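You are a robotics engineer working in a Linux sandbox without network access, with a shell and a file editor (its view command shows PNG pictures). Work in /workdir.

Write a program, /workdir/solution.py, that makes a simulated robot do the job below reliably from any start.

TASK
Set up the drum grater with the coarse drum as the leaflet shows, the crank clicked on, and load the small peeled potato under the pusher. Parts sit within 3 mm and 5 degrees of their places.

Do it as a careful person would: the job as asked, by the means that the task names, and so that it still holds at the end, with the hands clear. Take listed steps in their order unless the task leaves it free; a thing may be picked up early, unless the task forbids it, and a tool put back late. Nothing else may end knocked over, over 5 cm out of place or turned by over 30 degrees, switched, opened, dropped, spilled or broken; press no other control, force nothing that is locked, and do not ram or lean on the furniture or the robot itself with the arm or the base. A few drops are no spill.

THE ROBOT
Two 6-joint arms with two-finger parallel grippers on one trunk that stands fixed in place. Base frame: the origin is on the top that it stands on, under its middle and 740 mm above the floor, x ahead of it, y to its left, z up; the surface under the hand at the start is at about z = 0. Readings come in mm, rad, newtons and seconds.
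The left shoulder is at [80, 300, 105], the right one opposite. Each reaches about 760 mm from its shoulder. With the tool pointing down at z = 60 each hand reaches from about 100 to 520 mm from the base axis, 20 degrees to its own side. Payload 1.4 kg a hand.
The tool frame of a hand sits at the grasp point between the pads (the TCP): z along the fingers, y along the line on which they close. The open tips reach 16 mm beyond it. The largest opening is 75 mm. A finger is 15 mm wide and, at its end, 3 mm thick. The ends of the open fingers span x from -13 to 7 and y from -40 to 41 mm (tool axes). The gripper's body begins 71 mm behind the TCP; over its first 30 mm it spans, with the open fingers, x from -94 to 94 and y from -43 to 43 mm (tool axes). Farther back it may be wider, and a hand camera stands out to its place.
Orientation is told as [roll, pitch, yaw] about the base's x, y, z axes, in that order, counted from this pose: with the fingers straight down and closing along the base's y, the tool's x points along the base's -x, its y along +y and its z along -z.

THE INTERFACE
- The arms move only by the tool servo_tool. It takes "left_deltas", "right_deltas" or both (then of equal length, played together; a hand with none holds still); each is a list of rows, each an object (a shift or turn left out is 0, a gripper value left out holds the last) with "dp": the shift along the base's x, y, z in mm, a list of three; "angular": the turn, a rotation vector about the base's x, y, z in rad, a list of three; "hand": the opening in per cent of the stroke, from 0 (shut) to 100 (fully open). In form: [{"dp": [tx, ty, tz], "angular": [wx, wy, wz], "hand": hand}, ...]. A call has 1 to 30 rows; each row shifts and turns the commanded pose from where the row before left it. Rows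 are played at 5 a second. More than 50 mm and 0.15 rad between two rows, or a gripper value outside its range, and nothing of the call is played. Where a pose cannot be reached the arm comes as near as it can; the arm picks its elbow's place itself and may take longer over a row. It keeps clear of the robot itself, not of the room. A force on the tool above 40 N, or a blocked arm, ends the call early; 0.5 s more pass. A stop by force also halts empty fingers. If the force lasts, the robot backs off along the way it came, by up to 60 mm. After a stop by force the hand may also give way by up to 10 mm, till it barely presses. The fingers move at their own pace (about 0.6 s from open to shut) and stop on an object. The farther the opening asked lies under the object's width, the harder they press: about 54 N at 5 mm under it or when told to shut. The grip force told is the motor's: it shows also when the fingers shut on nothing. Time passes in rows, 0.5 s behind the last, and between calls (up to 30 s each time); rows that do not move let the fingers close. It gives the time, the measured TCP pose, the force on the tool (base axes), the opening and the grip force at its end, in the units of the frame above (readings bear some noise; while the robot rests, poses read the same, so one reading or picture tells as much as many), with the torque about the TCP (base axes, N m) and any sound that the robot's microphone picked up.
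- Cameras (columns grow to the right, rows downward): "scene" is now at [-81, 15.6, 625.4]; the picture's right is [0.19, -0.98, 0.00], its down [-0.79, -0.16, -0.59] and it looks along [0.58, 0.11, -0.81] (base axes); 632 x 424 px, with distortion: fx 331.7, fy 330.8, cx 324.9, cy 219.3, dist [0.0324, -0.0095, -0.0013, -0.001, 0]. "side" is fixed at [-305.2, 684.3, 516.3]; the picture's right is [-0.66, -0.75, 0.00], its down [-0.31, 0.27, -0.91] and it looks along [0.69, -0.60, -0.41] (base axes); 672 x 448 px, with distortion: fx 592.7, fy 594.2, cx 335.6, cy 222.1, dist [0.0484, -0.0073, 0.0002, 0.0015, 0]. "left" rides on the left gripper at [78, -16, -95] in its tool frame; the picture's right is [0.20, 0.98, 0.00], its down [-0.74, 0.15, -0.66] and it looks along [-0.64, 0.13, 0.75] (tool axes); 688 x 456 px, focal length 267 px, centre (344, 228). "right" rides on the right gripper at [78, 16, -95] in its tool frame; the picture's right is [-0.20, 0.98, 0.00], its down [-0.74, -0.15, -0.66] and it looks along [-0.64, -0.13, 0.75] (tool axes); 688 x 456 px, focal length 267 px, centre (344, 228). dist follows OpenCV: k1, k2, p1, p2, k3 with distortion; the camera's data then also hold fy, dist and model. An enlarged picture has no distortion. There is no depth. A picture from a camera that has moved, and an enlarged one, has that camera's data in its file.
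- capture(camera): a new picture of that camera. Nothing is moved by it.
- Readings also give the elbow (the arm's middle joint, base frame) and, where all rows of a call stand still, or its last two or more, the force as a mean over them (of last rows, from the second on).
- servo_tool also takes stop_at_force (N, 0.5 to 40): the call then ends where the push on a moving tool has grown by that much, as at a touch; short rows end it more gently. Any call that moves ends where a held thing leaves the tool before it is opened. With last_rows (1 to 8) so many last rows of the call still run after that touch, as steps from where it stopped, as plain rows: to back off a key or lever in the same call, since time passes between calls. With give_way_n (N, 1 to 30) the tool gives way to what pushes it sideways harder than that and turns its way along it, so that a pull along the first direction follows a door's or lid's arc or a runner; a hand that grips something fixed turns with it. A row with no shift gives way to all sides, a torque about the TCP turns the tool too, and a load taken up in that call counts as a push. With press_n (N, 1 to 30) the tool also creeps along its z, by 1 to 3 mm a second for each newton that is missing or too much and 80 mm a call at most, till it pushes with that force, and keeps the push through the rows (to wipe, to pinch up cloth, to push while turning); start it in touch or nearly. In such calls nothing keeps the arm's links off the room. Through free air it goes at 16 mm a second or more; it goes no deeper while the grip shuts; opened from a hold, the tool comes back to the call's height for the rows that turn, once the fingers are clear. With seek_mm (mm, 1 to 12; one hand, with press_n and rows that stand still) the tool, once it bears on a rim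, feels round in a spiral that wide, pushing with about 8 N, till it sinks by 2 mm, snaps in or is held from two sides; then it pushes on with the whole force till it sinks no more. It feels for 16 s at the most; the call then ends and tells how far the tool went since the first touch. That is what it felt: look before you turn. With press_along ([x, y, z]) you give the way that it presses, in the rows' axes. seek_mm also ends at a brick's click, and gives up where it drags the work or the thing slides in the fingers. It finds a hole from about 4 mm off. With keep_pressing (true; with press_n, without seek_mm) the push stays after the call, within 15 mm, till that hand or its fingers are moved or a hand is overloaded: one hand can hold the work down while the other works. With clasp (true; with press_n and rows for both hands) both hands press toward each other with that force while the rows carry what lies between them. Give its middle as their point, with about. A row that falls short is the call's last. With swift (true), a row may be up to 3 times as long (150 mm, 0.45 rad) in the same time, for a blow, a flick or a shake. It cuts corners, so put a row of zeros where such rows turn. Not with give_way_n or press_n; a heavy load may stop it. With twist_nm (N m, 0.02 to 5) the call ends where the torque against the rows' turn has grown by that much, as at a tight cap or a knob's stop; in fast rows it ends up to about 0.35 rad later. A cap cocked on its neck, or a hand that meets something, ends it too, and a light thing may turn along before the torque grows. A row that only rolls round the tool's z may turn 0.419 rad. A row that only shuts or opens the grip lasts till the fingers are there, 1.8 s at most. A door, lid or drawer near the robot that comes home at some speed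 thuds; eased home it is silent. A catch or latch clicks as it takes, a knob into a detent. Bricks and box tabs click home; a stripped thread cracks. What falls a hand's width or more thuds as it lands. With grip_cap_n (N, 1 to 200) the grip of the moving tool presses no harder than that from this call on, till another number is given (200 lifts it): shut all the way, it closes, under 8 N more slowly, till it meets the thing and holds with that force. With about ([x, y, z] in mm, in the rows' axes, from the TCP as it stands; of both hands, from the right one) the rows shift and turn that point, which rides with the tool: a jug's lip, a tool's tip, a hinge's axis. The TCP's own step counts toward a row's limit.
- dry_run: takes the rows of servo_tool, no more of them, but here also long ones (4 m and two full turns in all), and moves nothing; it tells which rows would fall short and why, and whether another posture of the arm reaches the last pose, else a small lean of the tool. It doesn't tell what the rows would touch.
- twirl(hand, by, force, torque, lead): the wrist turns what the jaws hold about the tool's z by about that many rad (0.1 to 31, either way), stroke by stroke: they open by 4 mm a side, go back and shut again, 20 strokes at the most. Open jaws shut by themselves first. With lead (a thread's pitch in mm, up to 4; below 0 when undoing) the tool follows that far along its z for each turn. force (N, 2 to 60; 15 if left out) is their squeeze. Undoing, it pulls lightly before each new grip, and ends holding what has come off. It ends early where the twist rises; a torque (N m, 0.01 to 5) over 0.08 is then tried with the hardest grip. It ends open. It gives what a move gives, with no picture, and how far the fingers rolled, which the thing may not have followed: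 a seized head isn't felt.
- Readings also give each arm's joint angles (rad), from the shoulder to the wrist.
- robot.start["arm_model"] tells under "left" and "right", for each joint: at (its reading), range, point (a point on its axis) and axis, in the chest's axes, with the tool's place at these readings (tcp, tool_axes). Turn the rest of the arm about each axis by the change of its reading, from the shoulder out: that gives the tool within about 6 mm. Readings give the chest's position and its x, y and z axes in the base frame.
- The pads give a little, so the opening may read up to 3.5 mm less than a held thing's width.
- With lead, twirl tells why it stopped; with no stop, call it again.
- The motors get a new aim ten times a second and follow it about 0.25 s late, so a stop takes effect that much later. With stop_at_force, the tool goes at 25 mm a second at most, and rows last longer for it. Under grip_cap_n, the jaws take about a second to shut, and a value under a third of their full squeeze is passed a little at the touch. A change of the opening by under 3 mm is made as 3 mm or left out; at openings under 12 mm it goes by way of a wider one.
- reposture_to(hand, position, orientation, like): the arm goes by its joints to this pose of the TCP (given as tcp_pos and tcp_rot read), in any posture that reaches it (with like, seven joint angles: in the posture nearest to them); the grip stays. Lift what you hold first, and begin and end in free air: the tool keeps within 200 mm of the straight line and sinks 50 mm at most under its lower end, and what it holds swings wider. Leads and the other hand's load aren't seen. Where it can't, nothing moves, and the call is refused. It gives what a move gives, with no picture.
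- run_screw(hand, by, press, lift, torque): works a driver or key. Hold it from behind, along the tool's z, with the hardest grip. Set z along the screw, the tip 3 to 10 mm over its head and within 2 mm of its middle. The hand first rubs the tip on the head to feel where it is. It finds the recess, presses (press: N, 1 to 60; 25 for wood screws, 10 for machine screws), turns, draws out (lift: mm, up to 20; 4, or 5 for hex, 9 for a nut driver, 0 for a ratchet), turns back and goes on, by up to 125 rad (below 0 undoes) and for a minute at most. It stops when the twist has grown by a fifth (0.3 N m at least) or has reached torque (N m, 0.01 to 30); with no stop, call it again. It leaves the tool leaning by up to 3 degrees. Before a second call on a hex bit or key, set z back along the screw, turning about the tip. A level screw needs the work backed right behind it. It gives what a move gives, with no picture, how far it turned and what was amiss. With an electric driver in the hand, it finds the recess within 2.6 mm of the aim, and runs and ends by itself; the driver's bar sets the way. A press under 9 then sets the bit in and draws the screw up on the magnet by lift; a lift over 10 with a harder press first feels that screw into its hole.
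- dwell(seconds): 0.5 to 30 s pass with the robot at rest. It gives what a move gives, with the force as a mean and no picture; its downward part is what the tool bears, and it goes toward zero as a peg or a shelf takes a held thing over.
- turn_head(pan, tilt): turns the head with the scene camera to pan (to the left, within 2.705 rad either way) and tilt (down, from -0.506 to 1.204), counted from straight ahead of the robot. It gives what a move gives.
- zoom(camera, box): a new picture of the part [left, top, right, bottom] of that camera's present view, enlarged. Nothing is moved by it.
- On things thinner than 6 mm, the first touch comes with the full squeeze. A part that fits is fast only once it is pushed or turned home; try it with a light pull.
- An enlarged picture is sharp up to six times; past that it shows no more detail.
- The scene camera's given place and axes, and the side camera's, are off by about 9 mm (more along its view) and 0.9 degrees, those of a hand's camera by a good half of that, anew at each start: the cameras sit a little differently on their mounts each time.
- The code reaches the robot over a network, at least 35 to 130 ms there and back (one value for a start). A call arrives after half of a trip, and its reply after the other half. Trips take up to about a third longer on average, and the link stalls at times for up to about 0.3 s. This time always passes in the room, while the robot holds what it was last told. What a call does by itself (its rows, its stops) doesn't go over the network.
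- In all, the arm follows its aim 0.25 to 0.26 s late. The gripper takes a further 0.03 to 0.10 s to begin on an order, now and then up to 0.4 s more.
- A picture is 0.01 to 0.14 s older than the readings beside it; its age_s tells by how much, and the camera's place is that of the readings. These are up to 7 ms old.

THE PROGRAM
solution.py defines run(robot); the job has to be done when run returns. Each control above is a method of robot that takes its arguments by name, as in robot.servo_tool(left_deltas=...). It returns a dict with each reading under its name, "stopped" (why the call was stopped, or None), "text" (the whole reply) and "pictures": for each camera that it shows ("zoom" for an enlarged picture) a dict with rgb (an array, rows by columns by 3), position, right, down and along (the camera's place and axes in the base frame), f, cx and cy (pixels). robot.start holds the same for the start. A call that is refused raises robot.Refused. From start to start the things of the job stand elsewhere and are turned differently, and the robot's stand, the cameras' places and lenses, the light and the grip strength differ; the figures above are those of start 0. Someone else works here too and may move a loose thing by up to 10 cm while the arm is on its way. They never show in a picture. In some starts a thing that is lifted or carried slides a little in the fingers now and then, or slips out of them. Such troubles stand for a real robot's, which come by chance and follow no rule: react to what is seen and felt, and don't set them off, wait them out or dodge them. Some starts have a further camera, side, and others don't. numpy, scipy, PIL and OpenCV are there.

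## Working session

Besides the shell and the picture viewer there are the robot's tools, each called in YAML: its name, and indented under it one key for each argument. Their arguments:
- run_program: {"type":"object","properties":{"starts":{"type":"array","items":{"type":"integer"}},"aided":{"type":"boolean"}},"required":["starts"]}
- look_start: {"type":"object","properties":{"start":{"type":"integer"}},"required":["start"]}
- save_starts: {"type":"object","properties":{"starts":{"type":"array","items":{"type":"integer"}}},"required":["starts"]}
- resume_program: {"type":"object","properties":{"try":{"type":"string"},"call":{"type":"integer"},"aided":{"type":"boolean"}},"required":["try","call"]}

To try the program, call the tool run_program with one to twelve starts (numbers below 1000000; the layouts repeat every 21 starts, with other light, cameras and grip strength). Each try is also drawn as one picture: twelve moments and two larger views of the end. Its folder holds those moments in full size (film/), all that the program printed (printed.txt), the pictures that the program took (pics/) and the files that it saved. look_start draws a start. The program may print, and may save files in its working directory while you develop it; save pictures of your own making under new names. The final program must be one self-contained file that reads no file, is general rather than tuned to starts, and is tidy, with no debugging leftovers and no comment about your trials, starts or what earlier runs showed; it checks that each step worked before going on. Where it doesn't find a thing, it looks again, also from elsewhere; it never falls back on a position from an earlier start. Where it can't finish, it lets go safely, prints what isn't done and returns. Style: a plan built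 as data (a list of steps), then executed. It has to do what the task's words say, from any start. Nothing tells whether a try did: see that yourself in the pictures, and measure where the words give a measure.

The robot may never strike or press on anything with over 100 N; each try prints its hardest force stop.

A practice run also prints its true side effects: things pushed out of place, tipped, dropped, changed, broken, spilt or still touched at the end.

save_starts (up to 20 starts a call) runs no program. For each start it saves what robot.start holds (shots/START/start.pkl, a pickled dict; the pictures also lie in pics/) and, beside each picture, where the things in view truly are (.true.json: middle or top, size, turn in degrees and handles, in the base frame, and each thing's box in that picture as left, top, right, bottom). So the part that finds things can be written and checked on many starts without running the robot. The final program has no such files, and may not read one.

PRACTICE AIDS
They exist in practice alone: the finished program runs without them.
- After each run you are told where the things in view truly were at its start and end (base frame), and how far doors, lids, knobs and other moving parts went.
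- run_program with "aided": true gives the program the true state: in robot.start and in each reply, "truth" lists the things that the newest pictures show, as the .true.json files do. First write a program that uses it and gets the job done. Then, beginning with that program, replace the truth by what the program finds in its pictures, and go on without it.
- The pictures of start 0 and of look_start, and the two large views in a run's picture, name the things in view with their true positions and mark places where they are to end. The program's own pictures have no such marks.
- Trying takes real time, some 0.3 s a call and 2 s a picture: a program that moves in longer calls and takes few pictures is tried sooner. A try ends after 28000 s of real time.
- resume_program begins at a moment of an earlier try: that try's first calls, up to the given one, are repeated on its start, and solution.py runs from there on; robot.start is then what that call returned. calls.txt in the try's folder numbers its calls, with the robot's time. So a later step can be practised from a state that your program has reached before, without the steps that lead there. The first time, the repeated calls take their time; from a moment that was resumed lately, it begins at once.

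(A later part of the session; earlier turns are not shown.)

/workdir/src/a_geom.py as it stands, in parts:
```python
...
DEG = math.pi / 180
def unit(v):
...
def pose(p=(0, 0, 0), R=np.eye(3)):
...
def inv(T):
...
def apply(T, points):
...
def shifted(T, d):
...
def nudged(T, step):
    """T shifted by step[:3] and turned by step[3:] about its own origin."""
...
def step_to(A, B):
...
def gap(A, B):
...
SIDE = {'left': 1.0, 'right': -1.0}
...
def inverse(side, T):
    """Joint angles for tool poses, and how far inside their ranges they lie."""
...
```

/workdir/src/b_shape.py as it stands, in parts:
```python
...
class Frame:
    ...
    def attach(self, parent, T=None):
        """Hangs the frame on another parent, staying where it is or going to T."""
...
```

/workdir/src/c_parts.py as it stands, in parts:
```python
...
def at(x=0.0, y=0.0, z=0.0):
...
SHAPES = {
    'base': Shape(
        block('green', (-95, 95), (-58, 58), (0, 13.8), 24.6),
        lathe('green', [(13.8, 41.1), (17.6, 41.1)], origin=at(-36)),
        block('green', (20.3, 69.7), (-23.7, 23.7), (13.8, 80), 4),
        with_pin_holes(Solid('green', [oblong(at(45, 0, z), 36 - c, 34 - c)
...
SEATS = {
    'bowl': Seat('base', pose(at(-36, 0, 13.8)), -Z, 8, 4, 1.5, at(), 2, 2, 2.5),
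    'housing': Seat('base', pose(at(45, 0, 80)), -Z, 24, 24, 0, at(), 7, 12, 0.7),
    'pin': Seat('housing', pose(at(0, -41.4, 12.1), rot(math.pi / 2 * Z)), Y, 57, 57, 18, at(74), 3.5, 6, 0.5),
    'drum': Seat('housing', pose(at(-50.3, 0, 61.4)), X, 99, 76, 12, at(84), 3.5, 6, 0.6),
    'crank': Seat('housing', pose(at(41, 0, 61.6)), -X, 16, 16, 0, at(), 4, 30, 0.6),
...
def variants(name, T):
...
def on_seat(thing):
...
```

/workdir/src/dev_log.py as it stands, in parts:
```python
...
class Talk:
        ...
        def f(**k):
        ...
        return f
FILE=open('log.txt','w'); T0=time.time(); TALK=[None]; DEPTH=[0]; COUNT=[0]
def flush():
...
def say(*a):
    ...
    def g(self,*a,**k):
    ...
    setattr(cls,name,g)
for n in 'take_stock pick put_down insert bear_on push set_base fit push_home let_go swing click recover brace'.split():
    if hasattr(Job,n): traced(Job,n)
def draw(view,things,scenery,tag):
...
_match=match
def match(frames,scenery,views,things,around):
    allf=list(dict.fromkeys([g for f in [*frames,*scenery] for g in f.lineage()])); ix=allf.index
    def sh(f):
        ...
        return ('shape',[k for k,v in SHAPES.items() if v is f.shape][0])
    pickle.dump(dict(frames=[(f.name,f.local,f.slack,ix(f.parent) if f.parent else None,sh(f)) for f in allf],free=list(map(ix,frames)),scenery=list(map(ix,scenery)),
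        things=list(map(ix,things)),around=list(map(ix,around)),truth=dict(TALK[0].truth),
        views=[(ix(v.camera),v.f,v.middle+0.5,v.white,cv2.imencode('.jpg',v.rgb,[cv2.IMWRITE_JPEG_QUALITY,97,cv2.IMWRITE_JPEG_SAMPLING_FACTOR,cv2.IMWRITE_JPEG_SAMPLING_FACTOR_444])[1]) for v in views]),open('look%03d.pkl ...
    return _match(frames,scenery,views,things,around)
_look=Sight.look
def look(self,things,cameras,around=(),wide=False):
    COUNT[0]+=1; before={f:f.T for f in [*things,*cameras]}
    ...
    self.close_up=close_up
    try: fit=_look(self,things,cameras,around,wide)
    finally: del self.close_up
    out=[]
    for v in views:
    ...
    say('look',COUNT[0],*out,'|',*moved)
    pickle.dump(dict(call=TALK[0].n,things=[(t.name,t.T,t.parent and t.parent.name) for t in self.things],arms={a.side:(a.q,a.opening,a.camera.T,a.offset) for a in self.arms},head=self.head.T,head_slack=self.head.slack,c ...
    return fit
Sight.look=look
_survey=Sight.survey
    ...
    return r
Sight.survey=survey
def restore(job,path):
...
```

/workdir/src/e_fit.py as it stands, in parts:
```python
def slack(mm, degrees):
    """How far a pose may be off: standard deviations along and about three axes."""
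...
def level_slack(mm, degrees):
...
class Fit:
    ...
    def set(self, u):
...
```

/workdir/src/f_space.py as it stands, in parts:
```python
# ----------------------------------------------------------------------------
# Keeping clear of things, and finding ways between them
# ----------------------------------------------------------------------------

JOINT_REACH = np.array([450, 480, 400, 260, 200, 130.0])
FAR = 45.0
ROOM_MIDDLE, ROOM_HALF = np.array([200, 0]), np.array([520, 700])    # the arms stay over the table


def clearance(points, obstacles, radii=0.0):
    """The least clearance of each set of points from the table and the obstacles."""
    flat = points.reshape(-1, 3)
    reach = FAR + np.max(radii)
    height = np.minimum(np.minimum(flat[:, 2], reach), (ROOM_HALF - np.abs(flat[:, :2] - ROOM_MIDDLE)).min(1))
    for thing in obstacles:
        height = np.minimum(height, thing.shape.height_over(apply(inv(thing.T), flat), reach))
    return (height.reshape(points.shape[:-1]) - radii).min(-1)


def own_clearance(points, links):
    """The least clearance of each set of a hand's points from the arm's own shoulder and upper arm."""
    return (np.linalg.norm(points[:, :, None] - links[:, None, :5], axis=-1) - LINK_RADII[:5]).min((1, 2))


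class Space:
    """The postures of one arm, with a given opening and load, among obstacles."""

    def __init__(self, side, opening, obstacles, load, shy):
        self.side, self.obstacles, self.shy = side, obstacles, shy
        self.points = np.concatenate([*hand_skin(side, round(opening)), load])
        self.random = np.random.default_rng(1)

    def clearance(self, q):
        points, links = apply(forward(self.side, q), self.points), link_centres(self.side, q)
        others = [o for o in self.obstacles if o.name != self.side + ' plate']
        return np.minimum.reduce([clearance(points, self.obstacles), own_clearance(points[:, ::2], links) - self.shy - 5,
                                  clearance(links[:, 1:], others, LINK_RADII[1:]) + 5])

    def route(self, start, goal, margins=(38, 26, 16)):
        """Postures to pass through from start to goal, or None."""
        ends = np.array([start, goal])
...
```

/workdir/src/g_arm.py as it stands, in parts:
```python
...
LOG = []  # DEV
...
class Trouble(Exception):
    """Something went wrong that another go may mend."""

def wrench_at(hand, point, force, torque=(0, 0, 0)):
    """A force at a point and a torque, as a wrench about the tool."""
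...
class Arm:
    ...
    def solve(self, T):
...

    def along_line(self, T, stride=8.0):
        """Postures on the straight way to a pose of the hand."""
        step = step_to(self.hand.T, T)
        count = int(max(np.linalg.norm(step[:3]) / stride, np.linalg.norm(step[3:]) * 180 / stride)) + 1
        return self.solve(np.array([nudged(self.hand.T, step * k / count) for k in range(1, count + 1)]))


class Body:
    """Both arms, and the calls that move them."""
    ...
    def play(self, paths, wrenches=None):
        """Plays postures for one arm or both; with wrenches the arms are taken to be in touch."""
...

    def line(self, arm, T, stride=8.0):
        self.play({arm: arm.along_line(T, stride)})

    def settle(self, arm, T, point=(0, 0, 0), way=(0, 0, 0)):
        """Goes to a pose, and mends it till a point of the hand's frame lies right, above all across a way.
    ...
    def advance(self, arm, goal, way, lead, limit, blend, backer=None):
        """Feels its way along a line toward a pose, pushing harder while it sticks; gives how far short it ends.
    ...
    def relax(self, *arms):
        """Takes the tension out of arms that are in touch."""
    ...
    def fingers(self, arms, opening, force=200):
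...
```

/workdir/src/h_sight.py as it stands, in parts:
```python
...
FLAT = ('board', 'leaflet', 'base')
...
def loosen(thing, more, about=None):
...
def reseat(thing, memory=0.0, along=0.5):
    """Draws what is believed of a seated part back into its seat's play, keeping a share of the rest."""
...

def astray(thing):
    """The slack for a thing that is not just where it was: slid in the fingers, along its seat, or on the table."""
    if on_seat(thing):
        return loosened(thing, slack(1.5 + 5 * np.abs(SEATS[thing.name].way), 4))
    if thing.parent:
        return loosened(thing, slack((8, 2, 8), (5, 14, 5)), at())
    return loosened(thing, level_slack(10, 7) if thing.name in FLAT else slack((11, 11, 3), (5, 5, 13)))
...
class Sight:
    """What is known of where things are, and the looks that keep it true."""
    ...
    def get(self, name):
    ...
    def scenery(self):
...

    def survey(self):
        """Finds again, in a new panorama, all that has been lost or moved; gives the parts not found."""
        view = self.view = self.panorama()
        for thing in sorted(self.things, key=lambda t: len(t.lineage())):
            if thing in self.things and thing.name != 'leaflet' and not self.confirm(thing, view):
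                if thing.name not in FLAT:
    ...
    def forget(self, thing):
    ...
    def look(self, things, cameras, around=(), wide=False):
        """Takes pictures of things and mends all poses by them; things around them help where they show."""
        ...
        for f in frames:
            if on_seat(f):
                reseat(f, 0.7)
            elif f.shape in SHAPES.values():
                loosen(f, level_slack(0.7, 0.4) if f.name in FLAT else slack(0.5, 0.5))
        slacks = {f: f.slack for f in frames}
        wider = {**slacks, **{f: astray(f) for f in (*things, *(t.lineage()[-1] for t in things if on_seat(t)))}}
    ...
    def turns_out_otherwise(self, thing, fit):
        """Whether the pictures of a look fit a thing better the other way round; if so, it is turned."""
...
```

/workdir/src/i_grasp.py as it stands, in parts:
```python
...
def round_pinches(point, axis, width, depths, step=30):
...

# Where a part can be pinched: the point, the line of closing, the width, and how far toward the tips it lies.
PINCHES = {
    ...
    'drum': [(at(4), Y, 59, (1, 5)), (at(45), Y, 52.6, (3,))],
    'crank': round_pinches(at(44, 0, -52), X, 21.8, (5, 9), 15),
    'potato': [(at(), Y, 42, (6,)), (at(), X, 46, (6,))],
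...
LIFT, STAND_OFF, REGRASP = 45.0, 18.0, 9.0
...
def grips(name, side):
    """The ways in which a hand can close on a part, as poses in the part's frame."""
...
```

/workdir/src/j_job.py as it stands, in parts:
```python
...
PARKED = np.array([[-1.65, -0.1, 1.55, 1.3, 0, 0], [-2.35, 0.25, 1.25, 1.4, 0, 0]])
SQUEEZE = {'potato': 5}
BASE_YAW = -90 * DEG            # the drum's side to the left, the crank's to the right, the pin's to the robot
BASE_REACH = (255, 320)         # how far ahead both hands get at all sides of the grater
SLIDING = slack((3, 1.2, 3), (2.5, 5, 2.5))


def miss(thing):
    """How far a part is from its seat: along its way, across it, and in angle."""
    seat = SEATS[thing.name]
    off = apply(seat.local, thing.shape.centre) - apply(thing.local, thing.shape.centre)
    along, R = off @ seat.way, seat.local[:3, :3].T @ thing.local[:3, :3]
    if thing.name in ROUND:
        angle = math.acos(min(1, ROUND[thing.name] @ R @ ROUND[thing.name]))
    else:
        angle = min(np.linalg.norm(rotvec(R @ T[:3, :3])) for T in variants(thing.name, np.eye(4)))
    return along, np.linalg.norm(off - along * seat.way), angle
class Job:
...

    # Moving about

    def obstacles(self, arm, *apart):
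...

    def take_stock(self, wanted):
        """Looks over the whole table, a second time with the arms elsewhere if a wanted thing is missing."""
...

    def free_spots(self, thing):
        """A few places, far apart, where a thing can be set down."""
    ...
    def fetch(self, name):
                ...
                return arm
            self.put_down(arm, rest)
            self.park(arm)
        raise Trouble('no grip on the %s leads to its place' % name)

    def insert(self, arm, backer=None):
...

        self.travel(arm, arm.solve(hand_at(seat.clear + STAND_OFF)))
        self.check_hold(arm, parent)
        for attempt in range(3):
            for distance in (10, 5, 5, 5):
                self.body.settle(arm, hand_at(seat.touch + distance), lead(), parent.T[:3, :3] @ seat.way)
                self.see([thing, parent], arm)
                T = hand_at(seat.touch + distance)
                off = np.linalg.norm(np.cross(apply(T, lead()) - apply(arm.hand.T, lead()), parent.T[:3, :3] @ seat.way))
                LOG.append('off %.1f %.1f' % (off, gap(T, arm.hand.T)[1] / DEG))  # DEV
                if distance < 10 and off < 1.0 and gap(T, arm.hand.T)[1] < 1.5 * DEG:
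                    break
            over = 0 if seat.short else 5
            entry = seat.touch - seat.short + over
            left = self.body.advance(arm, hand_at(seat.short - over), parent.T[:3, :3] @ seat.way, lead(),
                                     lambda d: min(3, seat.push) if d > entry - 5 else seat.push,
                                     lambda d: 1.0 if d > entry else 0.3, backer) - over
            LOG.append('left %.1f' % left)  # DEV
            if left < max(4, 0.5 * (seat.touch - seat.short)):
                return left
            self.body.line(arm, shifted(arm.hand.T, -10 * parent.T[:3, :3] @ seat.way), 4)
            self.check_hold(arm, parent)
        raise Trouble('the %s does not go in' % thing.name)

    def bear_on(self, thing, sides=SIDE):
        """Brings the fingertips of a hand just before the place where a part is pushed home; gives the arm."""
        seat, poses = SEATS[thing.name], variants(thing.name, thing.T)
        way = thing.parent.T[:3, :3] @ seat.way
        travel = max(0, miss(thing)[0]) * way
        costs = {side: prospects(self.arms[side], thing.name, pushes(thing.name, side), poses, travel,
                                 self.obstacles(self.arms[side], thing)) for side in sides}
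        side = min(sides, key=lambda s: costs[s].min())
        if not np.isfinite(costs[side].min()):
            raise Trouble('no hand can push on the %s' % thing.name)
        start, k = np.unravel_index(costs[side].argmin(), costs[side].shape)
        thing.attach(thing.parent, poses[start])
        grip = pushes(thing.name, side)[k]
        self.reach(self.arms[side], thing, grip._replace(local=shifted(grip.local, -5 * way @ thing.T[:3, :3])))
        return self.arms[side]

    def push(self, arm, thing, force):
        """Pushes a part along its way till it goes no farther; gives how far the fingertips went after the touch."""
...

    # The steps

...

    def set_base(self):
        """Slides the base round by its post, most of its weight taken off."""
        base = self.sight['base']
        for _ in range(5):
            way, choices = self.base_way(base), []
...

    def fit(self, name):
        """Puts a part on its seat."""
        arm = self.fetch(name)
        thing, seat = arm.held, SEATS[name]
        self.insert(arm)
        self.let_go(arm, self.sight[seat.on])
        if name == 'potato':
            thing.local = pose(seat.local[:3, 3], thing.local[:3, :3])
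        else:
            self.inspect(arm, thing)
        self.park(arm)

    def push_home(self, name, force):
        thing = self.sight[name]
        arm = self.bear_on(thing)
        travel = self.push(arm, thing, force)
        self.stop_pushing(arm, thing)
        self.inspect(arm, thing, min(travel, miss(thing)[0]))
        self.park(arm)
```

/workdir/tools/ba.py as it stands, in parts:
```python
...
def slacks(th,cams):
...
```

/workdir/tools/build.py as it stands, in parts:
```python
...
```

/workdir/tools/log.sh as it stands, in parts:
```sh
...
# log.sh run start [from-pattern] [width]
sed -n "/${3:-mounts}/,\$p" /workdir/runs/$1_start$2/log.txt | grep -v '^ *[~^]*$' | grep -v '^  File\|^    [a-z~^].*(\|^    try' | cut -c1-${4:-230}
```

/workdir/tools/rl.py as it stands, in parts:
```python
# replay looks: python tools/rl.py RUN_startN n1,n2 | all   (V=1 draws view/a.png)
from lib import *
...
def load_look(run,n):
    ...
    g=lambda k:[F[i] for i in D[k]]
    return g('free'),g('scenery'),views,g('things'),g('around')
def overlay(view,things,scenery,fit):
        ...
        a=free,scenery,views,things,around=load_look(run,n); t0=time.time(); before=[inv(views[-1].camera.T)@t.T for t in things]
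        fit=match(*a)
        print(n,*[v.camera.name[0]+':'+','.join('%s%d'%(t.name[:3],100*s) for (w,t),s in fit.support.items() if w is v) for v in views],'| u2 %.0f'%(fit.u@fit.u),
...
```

```bash
cd /workdir; python - <<'E'
def sub(p,old,new,count=1):
    s=open(p).read(); assert old in s,(p,old); open(p,'w').write(s.replace(old,new,count))
def between(p,a,b,new):
    s=open(p).read(); i=s.index(a); j=s.index(b,i) if b else len(s); open(p,'w').write(s[:i]+new+s[j:])
p='src/h_sight.py'
sub(p,"""def astray(thing):""",'''def age(thing, along=0.5):
    """Lets a thing have shifted a little since it was last seen."""
    if on_seat(thing) and thing.name != 'bowl':
        reseat(thing, 0.7, along)
    else:
        loosen(thing, level_slack(0.7, 0.4) if thing.name in FLAT else slack((0.5, 0.5, 0.3), 0.5))


def astray(thing):''')
sub(p,"""            if on_seat(f):
                reseat(f, 0.7)
            elif f.shape in SHAPES.values():
                loosen(f, level_slack(0.7, 0.4) if f.name in FLAT else slack(0.5, 0.5))
""","""            if f.shape in SHAPES.values():
                age(f)
""")
sub(p,"""        if on_seat(thing):
            reseat(thing, 0.7, 2)
        else:
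            loosen(""","""        age(thing, 1.5)
        if not on_seat(thing):
            loosen(""")
p='src/f_space.py'
sub(p,"        self.random = np.random.default_rng(1)\n","")
sub(p,'''among obstacles."""
''','''among obstacles."""

    random = np.random.default_rng(1)
''')
p='src/g_arm.py'
sub(p,'''    def along_line(self, T, stride=8.0):
        """Postures on the straight way to a pose of the hand."""
        step = step_to(self.hand.T, T)
        count = int(max(np.linalg.norm(step[:3]) / stride, np.linalg.norm(step[3:]) * 180 / stride)) + 1
        return self.solve(np.array([nudged(self.hand.T, step * k / count) for k in range(1, count + 1)]))
''','''    def along_line(self, T, stride=8.0, partly=False):
        """Postures on the straight way to a pose of the hand; if partly, only as far as the arm reaches."""
        step = step_to(self.hand.T, T)
        count = int(max(np.linalg.norm(step[:3]) / stride, np.linalg.norm(step[3:]) * 180 / stride)) + 1
        poses = np.array([nudged(self.hand.T, step * k / count) for k in range(1, count + 1)])
        if partly:
            q, room = inverse(self.side, poses)
            return [self.q, *q[np.cumprod(room > -0.01) > 0]]
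        return self.solve(poses)
''')
sub(p,'''    def line(self, arm, T, stride=8.0):
        self.play({arm: arm.along_line(T, stride)})''','''    def line(self, arm, T, stride=8.0, partly=False):
        self.play({arm: arm.along_line(T, stride, partly)})''')

p='src/j_job.py'
between(p,"SQUEEZE = ","    # Moving about",'''SQUEEZE = {'potato': 5}
BASE_YAW = -90 * DEG            # the drum's side to the left, the crank's to the right, the pin's to the robot
BASE_REACH = (255, 320)         # how far ahead both hands get at all sides of the grater
SLIDING = slack((3, 1.2, 3), (2.5, 5, 2.5))
# Where a part is offered, try after try, beside the place at which its seat is seen.
PECKS = [(0, 0), (0, 0), (1.4, 0), (-1.4, 0), (0, 1.4), (0, -1.4), (1.8, 1.8), (-1.8, -1.8), (1.8, -1.8), (-1.8, 1.8)]


class Job:
    def __init__(self, robot):
        self.body = Body(robot)
        self.sight, self.arms = Sight(self.body), self.body.arms
        self.grips, self.exits, self.origins, self.is_clicked = {}, {}, {}, False

''')
between(p,"    def take_stock(self","    def free_spots(",'''    def tidy_up(self):
        """Frees both hands from whatever they were at, and parks them."""
        for arm in sorted(self.arms.values(), key=lambda a: a.held is None):
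            if arm.held:
                self.put_back(arm)
            if arm in self.grips:
                self.body.relax(arm)
                self.body.fingers([arm], self.grips.pop(arm).opening, 20)
            self.leave(arm)
        self.park(*self.arms.values())

    def take_stock(self):
        """Looks over the whole table, a second time with the arms elsewhere if a part is missing."""
        self.tidy_up()
        for posture in range(len(PARKED)):
            self.park(*self.arms.values(), posture=posture)
            if not set(self.sight.survey()) & {'base', *SEATS}:
                break
        self.park(*self.arms.values())
        self.is_clicked = self.is_clicked and self.is_on('crank')

    # Looking

    def see(self, things, arm):
        """Looks at things from a hand and from the head, and makes sure that they are where they were."""
        around = [t for t in self.sight.things if t not in things
                  and (t.name in ('board', 'base') or on_seat(t) and t.name != 'potato')]
        if np.linalg.norm(arm.hand.slack[:3], 2) > 5:
            self.sight.look(things, [self.sight.head, arm.camera], around, wide=True)
        return self.sight.look(things, [self.sight.head, arm.camera], around)

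    def check_hold(self, arm, *others):
        """Looks how the part lies in the fingers, for it may have slid."""
        loosen(arm.held, SLIDING, at())
        self.see([arm.held, *others], arm)

    # Handling

    def reach(self, arm, thing, grip, within=1.6):
        """Brings the fingers to their places on a thing, by eye."""
        self.body.fingers([arm], grip.opening, 20)
        expected = thing.centre
        self.travel(arm, arm.solve(thing.T @ grip.local @ pose(-grip.back * Z)))
        self.grips[arm], self.exits[arm] = grip, [arm.hand.T]
        fit = self.see([thing], arm)
        if np.linalg.norm(thing.centre - expected) > 22 or not thing.parent and self.sight.turns_out_otherwise(thing, fit):
            raise Trouble('the %s lies otherwise than it seemed' % thing.name)
        spare = 0
        for back in (grip.back - 12, 0, 0):
            T = thing.T @ grip.local @ pose(-back * Z)
            if gap(arm.hand.T, T @ pose(-spare * Z))[0] < within:
                break
            if self.body.settle(arm, T @ pose(-spare * Z)) > 2.2 and not back:
                spare = 1.5
                self.body.line(arm, arm.hand.T @ pose(-6 * Z), 3)
                self.body.settle(arm, T @ pose(-spare * Z))
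            self.see([thing], arm)

    def close_on(self, arm, thing, grip, force):
        self.body.fingers([arm], 0, force)
        LOG.append('opening %.1f' % arm.opening)  # DEV
        if not grip.width - 5 < arm.opening < grip.width + 4:
            raise Trouble('the fingers did not close on the %s' % thing.name)

    def pick(self, arm, thing, grip):
        self.reach(arm, thing, grip)
        self.close_on(arm, thing, grip, SQUEEZE.get(thing.name, 200))
        self.origins[arm], self.exits[arm] = (thing.T, arm.hand.T), [shifted(arm.hand.T, LIFT * Z)]
        thing.attach(arm.hand)
        thing.slack, arm.held = np.zeros((6, 6)), thing
        self.leave(arm)
        self.check_hold(arm)

    def leave(self, arm):
        """Takes a hand out into free air by the way that it came."""
        for T in self.exits.pop(arm, ()):
            self.body.line(arm, T, 5, partly=True)

    def let_go(self, arm, parent=None):
        thing, arm.held = arm.held, None
        if thing:
            thing.attach(parent)
            thing.slack = np.zeros((6, 6))
            loosen(thing, slack(2, 2.5))
        self.exits[arm] = [arm.hand.T @ pose(-self.grips[arm].back * Z)]
        self.body.relax(arm)
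        self.body.fingers([arm], self.grips.pop(arm).opening, 20)
        self.leave(arm)

    def as_held(self, arm):
        return self.grips[arm]._replace(local=inv(arm.held.local))

    def put_down(self, arm, T, look=True):
        """Sets the held part down at T."""
        thing = arm.held
        self.travel(arm, arm.solve(shifted(T, LIFT * Z) @ inv(thing.local)))
        if look:
            self.check_hold(arm)
        self.exits[arm] = [arm.hand.T]
        self.body.settle(arm, shifted(T, (7 if look else 30) * Z) @ inv(thing.local))
        lead = apply(thing.local, thing.shape.centre)
        self.body.advance(arm, shifted(T, -6 * Z) @ inv(thing.local), -Z, lead, lambda left: 2, lambda left: 0.5)
        self.let_go(arm)
        loosen(thing, slack((5, 5, 2), (4, 4, 8)))

    def put_back(self, arm):
        """Returns a part to where it was taken from, unless it has left the fingers or sticks on its seat."""
        thing, width = arm.held, self.grips[arm].width
        is_seen = arm.opening > width - 5 and succeeds(self.check_hold, arm)
        if not is_seen and arm.opening < max(width - 5, 3):
            arm.held = None
            return self.sight.forget(thing)
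        for T in self.exits.pop(arm, ()):
            way = unit(T[:3, 3] - arm.hand.T[:3, 3])
            if self.body.advance(arm, T, way, at(), lambda left: 8, lambda left: 0.3) > 12:
                self.let_go(arm)
                return self.sight.forget(thing)
        origin, hand = self.origins[arm]
        cost = prospects(arm, thing.name, [self.as_held(arm)], origin[None], LIFT * Z, self.obstacles(arm), 0.1)
        if is_seen and np.isfinite(cost).all():
            self.put_down(arm, origin)
        else:
            self.put_down(arm, hand @ thing.local, look=False)
        self.sight.forget(thing)

''')
sub(p,'''            self.put_down(arm, rest)
            self.park(arm)
''','''            self.put_down(arm, rest)
            self.see([thing], arm)
            self.park(arm)
''')
between(p,"        self.travel(arm, arm.solve(hand_at(seat.clear + STAND_OFF)))","    # The steps",'''        self.travel(arm, arm.solve(hand_at(seat.clear + STAND_OFF)))
        self.exits[arm] = [arm.hand.T]
        self.check_hold(arm, parent)
        across, over = np.eye(3)[seat.way == 0], 0 if seat.short else 5
        entry = seat.touch - seat.short + over
        for peck in PECKS:
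            aside, way = parent.T[:3, :3] @ (peck @ across), parent.T[:3, :3] @ seat.way
            for distance in (5, 5, 5) if any(peck) else (10, 5, 5, 5):
                self.body.settle(arm, shifted(hand_at(seat.touch + distance), aside), lead(), way)
                self.see([thing, parent], arm)
                T = shifted(hand_at(seat.touch + distance), aside)
                off = np.linalg.norm(np.cross(apply(T, lead()) - apply(arm.hand.T, lead()), way))
                LOG.append('off %.1f %.1f' % (off, gap(T, arm.hand.T)[1] / DEG))  # DEV
                if distance < 10 and off < 1.0 and gap(T, arm.hand.T)[1] < 1.5 * DEG:
                    break
            left = self.body.advance(arm, shifted(hand_at(seat.short - over), aside), way, lead(),
                                     lambda d: seat.nudge if d > entry - 5 or d < over - 1 and not backer else seat.push,
                                     lambda d: 1.0 if d > entry - 4 else 0.3, backer) - over
            LOG.append('left %.1f' % left)  # DEV
            if left < max(4, 0.5 * (seat.touch - seat.short)):
                return left
            self.body.relax(arm)
            self.body.line(arm, shifted(arm.hand.T, (left + seat.short - seat.touch - 8) * way), 4)
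            self.check_hold(arm, parent)
        raise Trouble('the %s does not go in' % thing.name)

    def approach(self, thing, ways, poses, travel, sides=SIDE):
        """The best arm and way of those given to take hold of a seated part; the part is turned to suit it."""
        costs = {side: prospects(self.arms[side], thing.name, ways(side), poses, travel,
                                 self.obstacles(self.arms[side], thing)) for side in sides}
        side = min(sides, key=lambda s: costs[s].min())
        if not np.isfinite(costs[side].min()):
            raise Trouble('no hand gets at the %s' % thing.name)
        start, k = np.unravel_index(costs[side].argmin(), costs[side].shape)
        thing.attach(thing.parent, poses[start])
        return self.arms[side], ways(side)[k]

    def bear_on(self, thing, sides=SIDE):
        """Brings the fingertips of a hand just before the place where a part is pushed home; gives the arm."""
        way = thing.parent.T[:3, :3] @ SEATS[thing.name].way
        arm, grip = self.approach(thing, functools.partial(pushes, thing.name), variants(thing.name, thing.T),
                                  max(0, miss(thing)[0]) * way, sides)
        self.reach(arm, thing, grip._replace(local=shifted(grip.local, -6 * way @ thing.T[:3, :3])))
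        self.exits[arm].insert(0, arm.hand.T)
        return arm

    def push(self, arm, thing, force, backer=None):
        """Pushes a part along its way with the fingertips till it goes no farther."""
        way, short = thing.parent.T[:3, :3] @ SEATS[thing.name].way, max(0, miss(thing)[0])
        lead = apply(inv(arm.hand.T), apply(thing.T, self.grips[arm].point) - 6 * way)
        spare = 4 + 0.35 * force
        left = self.body.advance(arm, shifted(arm.hand.T, (6 + short + spare) * way), way, lead,
                                 lambda d: force, lambda d: 0.7, backer)
        thing.local = shifted(thing.local, np.clip(short + spare - left, 0, short) * SEATS[thing.name].way)
        reseat(thing, 0.7, 2.5)

    def brace_drum(self):
        """Bears on the drum's rim, so that the drum stays in while the crank is pushed on; gives the arm."""
        backer = self.bear_on(self.sight['drum'], ['left'])
        self.push(backer, self.sight['drum'], 2)
        return backer

''')
between(p,"    def fit(self, name):",None,'''    def fit(self, name):
        """Puts a part on its seat."""
        arm = self.fetch(name)
        thing, seat = arm.held, SEATS[name]
        self.insert(arm)
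        self.let_go(arm, self.sight[seat.on])
        if seat.way[2]:
            thing.local = shifted(thing.local, miss(thing)[0] * seat.way)
        if name != 'potato':
            reseat(thing, 0.5, 1 if name == 'bowl' else 2.5)
            self.see([thing, thing.parent], arm)

    def push_home(self, name):
        thing = self.sight[name]
        arm = self.bear_on(thing)
        self.push(arm, thing, SEATS[name].push)
        self.body.relax(arm)
        self.leave(arm)
        self.see([thing, thing.parent], arm)

    def slide_on_crank(self, name):
        """Pushes the crank on by its knob, against the other hand."""
        arm = self.fetch(name)
        crank, backer, clicks = arm.held, self.brace_drum(), self.body.clicks
        self.insert(arm, backer)
        self.is_clicked = self.body.clicks > clicks
        self.body.relax(arm, backer)
        self.let_go(arm, self.sight['housing'])
        self.sight.forget(crank)

    def click_crank(self, name):
        """Pushes the crank's hub with the fingertips, against the other hand, till it clicks or will go no farther."""
        backer, crank, clicks = self.brace_drum(), self.sight[name], self.body.clicks
        arm = self.bear_on(crank, ['right'])
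        self.push(arm, crank, SEATS[name].push + 4, backer)
        self.body.relax(arm, backer)
        self.leave(arm)
        self.see([crank, crank.parent], arm)
        self.is_clicked = self.body.clicks > clicks or miss(crank)[0] < 1.2

    def hang_crank(self, name):
        """Takes the knob lightly and brings it right under the shaft."""
        crank = self.sight[name]

        def home():
            return crank.parent.T @ shifted(SEATS[name].local, -miss(crank)[0] * SEATS[name].way)

        def ways(side):
            return [grip for grip in grips(name, side) if abs(grip.local[1, 1]) > 0.45]

        arm, grip = self.approach(crank, ways, crank.T[None], apply(home(), KNOB) - apply(crank.T, KNOB))
        self.reach(arm, crank, grip)
        self.close_on(arm, crank, grip, 6)
        for _ in range(3):
            self.see([crank, crank.parent], arm)
            LOG.append('angle %.1f' % (miss(crank)[2] / DEG))  # DEV
            if miss(crank)[2] < 1.5 * DEG:
                break
            self.body.settle(arm, shifted(arm.hand.T, apply(home(), KNOB) - apply(crank.T, KNOB)))
            crank.attach(crank.parent, home())
            loosen(crank, slack(0, (3, 0, 0)))
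        self.let_go(arm)
        self.see([crank, crank.parent], arm)

    # What has been reached

    def base_stands(self, name):
        base = self.sight.get(name)
        return bool(base) and (any(thing.parent is base for thing in self.sight.things) or not self.base_way(base))

    def is_on(self, name):
        thing = self.sight.get(name)
        return bool(thing) and on_seat(thing)

    def is_home(self, name):
        if not self.is_on(name):
            return False
        along, across, angle = miss(self.sight[name])
        return along < (4 if name == 'pusher' else 2) and across < 2.3 and angle < 3 * DEG

    def has_clicked(self, name):
        return self.is_clicked
''')
sub(p,"    def set_base(self):","    def set_base(self, name):")
sub(p,"        base = self.sight['base']\n        for _ in range(5):","        base = self.sight[name]\n        for _ in range(5):")
sub('src/i_grasp.py',"round_pinches(at(44, 0, -52), X,","round_pinches(KNOB, X,")
sub('src/i_grasp.py',"# Where a part can be pinched","KNOB = at(44, 0, -52)\n# Where a part can be pinched")
sub('src/g_arm.py','''def wrench_at(''','''def succeeds(action, *arguments):
    """Runs an action; a trouble in it is told, and ends only that action."""
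    try:
        action(*arguments)
    except Trouble as trouble:
        print('Trouble: %s.' % trouble)
        return False
    return True


def wrench_at(''')
open('src/k_plan.py','w').write('''# ----------------------------------------------------------------------------
# The plan
# ----------------------------------------------------------------------------

# What a step is to do, how, with which part, how that is told, how often it is tried,
# and whether the later steps can go on without it.
Step = collections.namedtuple('Step', 'aim skill part is_done tries can_wait')
PLAN = [
    Step('turn the base to face the hands', Job.set_base, 'base', Job.base_stands, 4, True),
    Step('set the bowl on the base', Job.fit, 'bowl', Job.is_on, 6, False),
    Step('centre the bowl in its ring', Job.fit, 'bowl', Job.is_home, 3, True),
    Step('set the housing on the post', Job.fit, 'housing', Job.is_on, 6, False),
    Step('press the housing down', Job.push_home, 'housing', Job.is_home, 2, True),
    Step('start the pin in its hole', Job.fit, 'pin', Job.is_on, 6, False),
    Step('push the pin home', Job.push_home, 'pin', Job.is_home, 4, True),
    Step('slide the coarse drum in', Job.fit, 'drum', Job.is_on, 6, False),
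    Step('push the drum home', Job.push_home, 'drum', Job.is_home, 4, True),
    Step('push the crank on the shaft', Job.slide_on_crank, 'crank', Job.is_on, 6, False),
    Step('click the crank home', Job.click_crank, 'crank', Job.has_clicked, 3, True),
    Step('hang the crank straight down', Job.hang_crank, 'crank', Job.is_home, 3, True),
    Step('load the potato', Job.fit, 'potato', Job.is_on, 6, False),
    Step('set the pusher in the hopper', Job.fit, 'pusher', Job.is_on, 6, False),
    Step('ease the pusher down on the potato', Job.push_home, 'pusher', Job.is_home, 1, True),
]


def run(robot):
    job, tries = Job(robot), collections.Counter()
    succeeds(job.unfold)
    while any(succeeds(job.take_stock) for _ in range(4)):
        open_steps = [step for step in PLAN if not step.is_done(job, step.part)]
        step = next((s for s in open_steps if tries[s] < s.tries or not s.can_wait), None)
        if step is None or tries[step] == step.tries:
            break
        tries[step] += 1
        succeeds(step.skill, job, step.part)
    for step in PLAN:
        if not step.is_done(job, step.part):
            print('Not done: %s.' % step.aim)
''')
p='src/dev_log.py'
sub(p,"for n in 'take_stock pick put_down insert bear_on push set_base fit push_home let_go swing click recover brace'.split():","for n in 'take_stock pick put_down put_back insert bear_on push set_base fit push_home let_go slide_on_crank click_crank hang_crank'.split():")
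sub(p,"def match(frames,scenery,views,things,around):\n","def match(slacks,scenery,views,things,around):\n    frames=list(slacks[0])\n")
sub(p,"free=list(map(ix,frames)),","free=[{ix(f):S for f,S in c.items()} for c in slacks],")
sub(p,"    return _match(frames,scenery,views,things,around)","    r=_match(slacks,scenery,views,things,around); LAST[0]=r[0]; return r")
sub(p,"COUNT=[0]","COUNT=[0]; LAST=[None]")
sub(p,"""    try: fit=_look(self,things,cameras,around,wide)
    finally: del self.close_up
""","""    err=None
    try: fit=_look(self,things,cameras,around,wide)
    except Trouble as e: err=e; fit=LAST[0]
    finally: del self.close_up
""")
sub(p,"""open('state%03d.pkl'%COUNT[0],'wb'))
    return fit""","""open('state%03d.pkl'%COUNT[0],'wb'))
    if err: raise err
    return fit""")
sub(p,"""    pickle.dump(dict(call=TALK[0].n,things=[(t.name,t.T,t.parent and t.parent.name) for t in self.things],arms={a.side:(a.q,a.opening,a.camera.T,a.offset) for a in self.arms},head=self.head.T,head_slack=self.head.slack,cradles={k:v.T for k,v in self.cradles.items()}),open('state%03d.pkl'%COUNT[0],'wb'))
""","    dump(self)\n")
sub(p,"_look=Sight.look\n","""def dump(self):
    pickle.dump(dict(call=TALK[0].n,things=[(t.name,t.T,t.parent and t.parent.name) for t in self.things],arms={a.side:(a.q,a.opening,a.camera.T,a.offset) for a in self.arms},head=self.head.T,head_slack=self.head.slack,cradles={k:v.T for k,v in self.cradles.items()}),open('state%03d.pkl'%COUNT[0],'wb'))
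_look=Sight.look
""")
between(p,"def survey(self):","Sight.survey=survey","""def survey(self):
    r=_survey(self); COUNT[0]+=1; draw(self.view,[(t,1) for t in self.things],self.scenery(),'survey'); dump(self)
    say('survey',COUNT[0],'missing',r,*['%s%s'%(t.name[:3],('<%.1f %.1f %.1f>'%(miss(t)[0],miss(t)[1],miss(t)[2]/DEG)) if on_seat(t) else str(np.round(t.centre).astype(int).tolist()).replace(' ','')) for t in self.things if t.name not in FLAT[:2]])
    return r
""")
open('src/dev_run.py','w').write('''_run=run
def run(robot):
    TALK[0]=robot=Talk(robot)
    try: _run(robot)
    except Exception:
        say(traceback.format_exc()); print(traceback.format_exc()[-600:])
    say('end')
''')
sub('tools/rl.py',"    return g('free'),g('scenery')","    free=[{F[i]:S for i,S in c.items()} for c in D['free']] if isinstance(D['free'][0],dict) else [{f:f.slack for f in g('free')}]\n    return free,g('scenery')")
sub('tools/rl.py',"fit=match(*a)","fit=match(*a)[0]")
E
cat > tools/full.sh <<'E'
#!/bin/sh
/workdir/tools/b.sh dev_log k_plan dev_run
E
chmod +x tools/full.sh; tools/full.sh; sed -i 's/\${3:-mounts}/${3:-take_stock}/' tools/log.sh; export OMP_NUM_THREADS=1; cd tools; (python t8.py 0,2,4,9 270 > ../view/o1.txt 2>&1 &) ; python t8.py 1,24,6,8 255; sleep 5; cat ../view/o1.txt
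```

```text
1 255.0 -126 bow l2.6 hou l2.6 pin r3.1 >l8.9 dru l5.7 cra r8.9 potato NONE pus r3.4
24 255.0 -125 bow l2.6 hou r1.1 >l2.6 pin r5.7 >l6.9 dru l5.7 cra r8.3 potato NONE pus r3.4
6 255.0 -136 bow l2.5 hou r3.7 >l2.4 pin r4.2 >l7.0 dru l5.7 cra r8.4 potato NONE pus r3.5
8 255.0 -136 bow l2.5 hou l2.3 >r3.8 >l2.4 pin r3.0 >l8.9 dru l5.7 cra r8.2 potato NONE pus r3.3
0 270.0 32 bow l2.6 hou r2.4 pin l6.7 dru l6.8 cra r4.2 >r8.9 potato NONE pus r3.3
2 270.0 22 bow l2.6 hou l2.4 pin l8.0 dru l8.8 cra r8.1 potato NONE pus r3.3
4 270.0 27 bow l2.6 hou r1.1 >l2.4 pin l6.9 dru l6.7 cra r8.0 potato NONE pus r3.4
9 270.0 26 bow l2.6 hou l2.5 pin l6.8 dru l6.8 cra r7.7 potato NONE pus r3.1
```

```bash
cd /workdir; ls; ls src tools runs; wc -l src/*.py; cat tools/full.sh tools/b.sh tools/log.sh
```

```text
__pycache__
pics
runs
shots
solution.py
src
start0
tools
view
runs:
003_start1
004_start1
005_start1
006_start0
007_start0
007_start10
007_start6
007_start8
008_start1
009_start11
009_start17
009_start24
010_start0
011_start0
012_start0
013_start0
013_start1
013_start10
013_start11
013_start2
013_start24
013_start28
013_start4
013_start5
013_start6
013_start8
013_start9
014_start12
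014_start15
014_start16
014_start17
015_start0
015_start1
016_start0
017_start0
018_start0
018_start1
019_start0
019_start1
020_start0
020_start1
021_start0
022_start0

src:
a_geom.py
b_shape.py
c_parts.py
d_view.py
dev_basic.py
dev_e1.py
dev_e2.py
dev_e3.py
dev_e4.py
dev_e5.py
dev_e6.py
dev_e7.py
dev_e8.py
dev_e9.py
dev_log.py
dev_r1.py
dev_r2.py
dev_run.py
dev_truth.py
e_fit.py
f_space.py
g_arm.py
h_sight.py
i_grasp.py
j_job.py
k_plan.py
kin0.py

tools:
b.sh
ba.py
build.py
crop.py
data.py
dims.py
fing.json
fing.py
fing_new.json
full.sh
kerr.py
lib.py
log.sh
mont.py
par.json
par_new.json
rl.py
show.py
t1.py
t10.py
t11.py
t12.py
t2.py
t3.py
t4.py
t5.py
t6.py
t7.py
t8.py
t9.py
tips.py
tri.py
v1.py
   164 src/a_geom.py
   206 src/b_shape.py
   235 src/c_parts.py
   168 src/d_view.py
    66 src/dev_basic.py
    16 src/dev_e1.py
    24 src/dev_e2.py
    54 src/dev_e3.py
    35 src/dev_e4.py
    37 src/dev_e5.py
    24 src/dev_e6.py
    30 src/dev_e7.py
    27 src/dev_e8.py
    35 src/dev_e9.py
    91 src/dev_log.py
    11 src/dev_r1.py
    24 src/dev_r2.py
     7 src/dev_run.py
    18 src/dev_truth.py
   204 src/e_fit.py
    98 src/f_space.py
   266 src/g_arm.py
   376 src/h_sight.py
   154 src/i_grasp.py
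   439 src/j_job.py
    39 src/k_plan.py
    23 src/kin0.py
  2871 total
#!/bin/sh
/workdir/tools/b.sh dev_log k_plan dev_run
#!/bin/sh
cd /workdir; python tools/build.py a_geom b_shape c_parts d_view e_fit f_space g_arm h_sight i_grasp j_job "$@"; python -m pyflakes solution.py 2>/dev/null | head; python -m py_compile solution.py
#!/bin/sh
# log.sh run start [from-pattern] [width]
sed -n "/${3:-take_stock}/,\$p" /workdir/runs/$1_start$2/log.txt | grep -v '^ *[~^]*$' | grep -v '^  File\|^    [a-z~^].*(\|^    try' | cut -c1-${4:-230}
```

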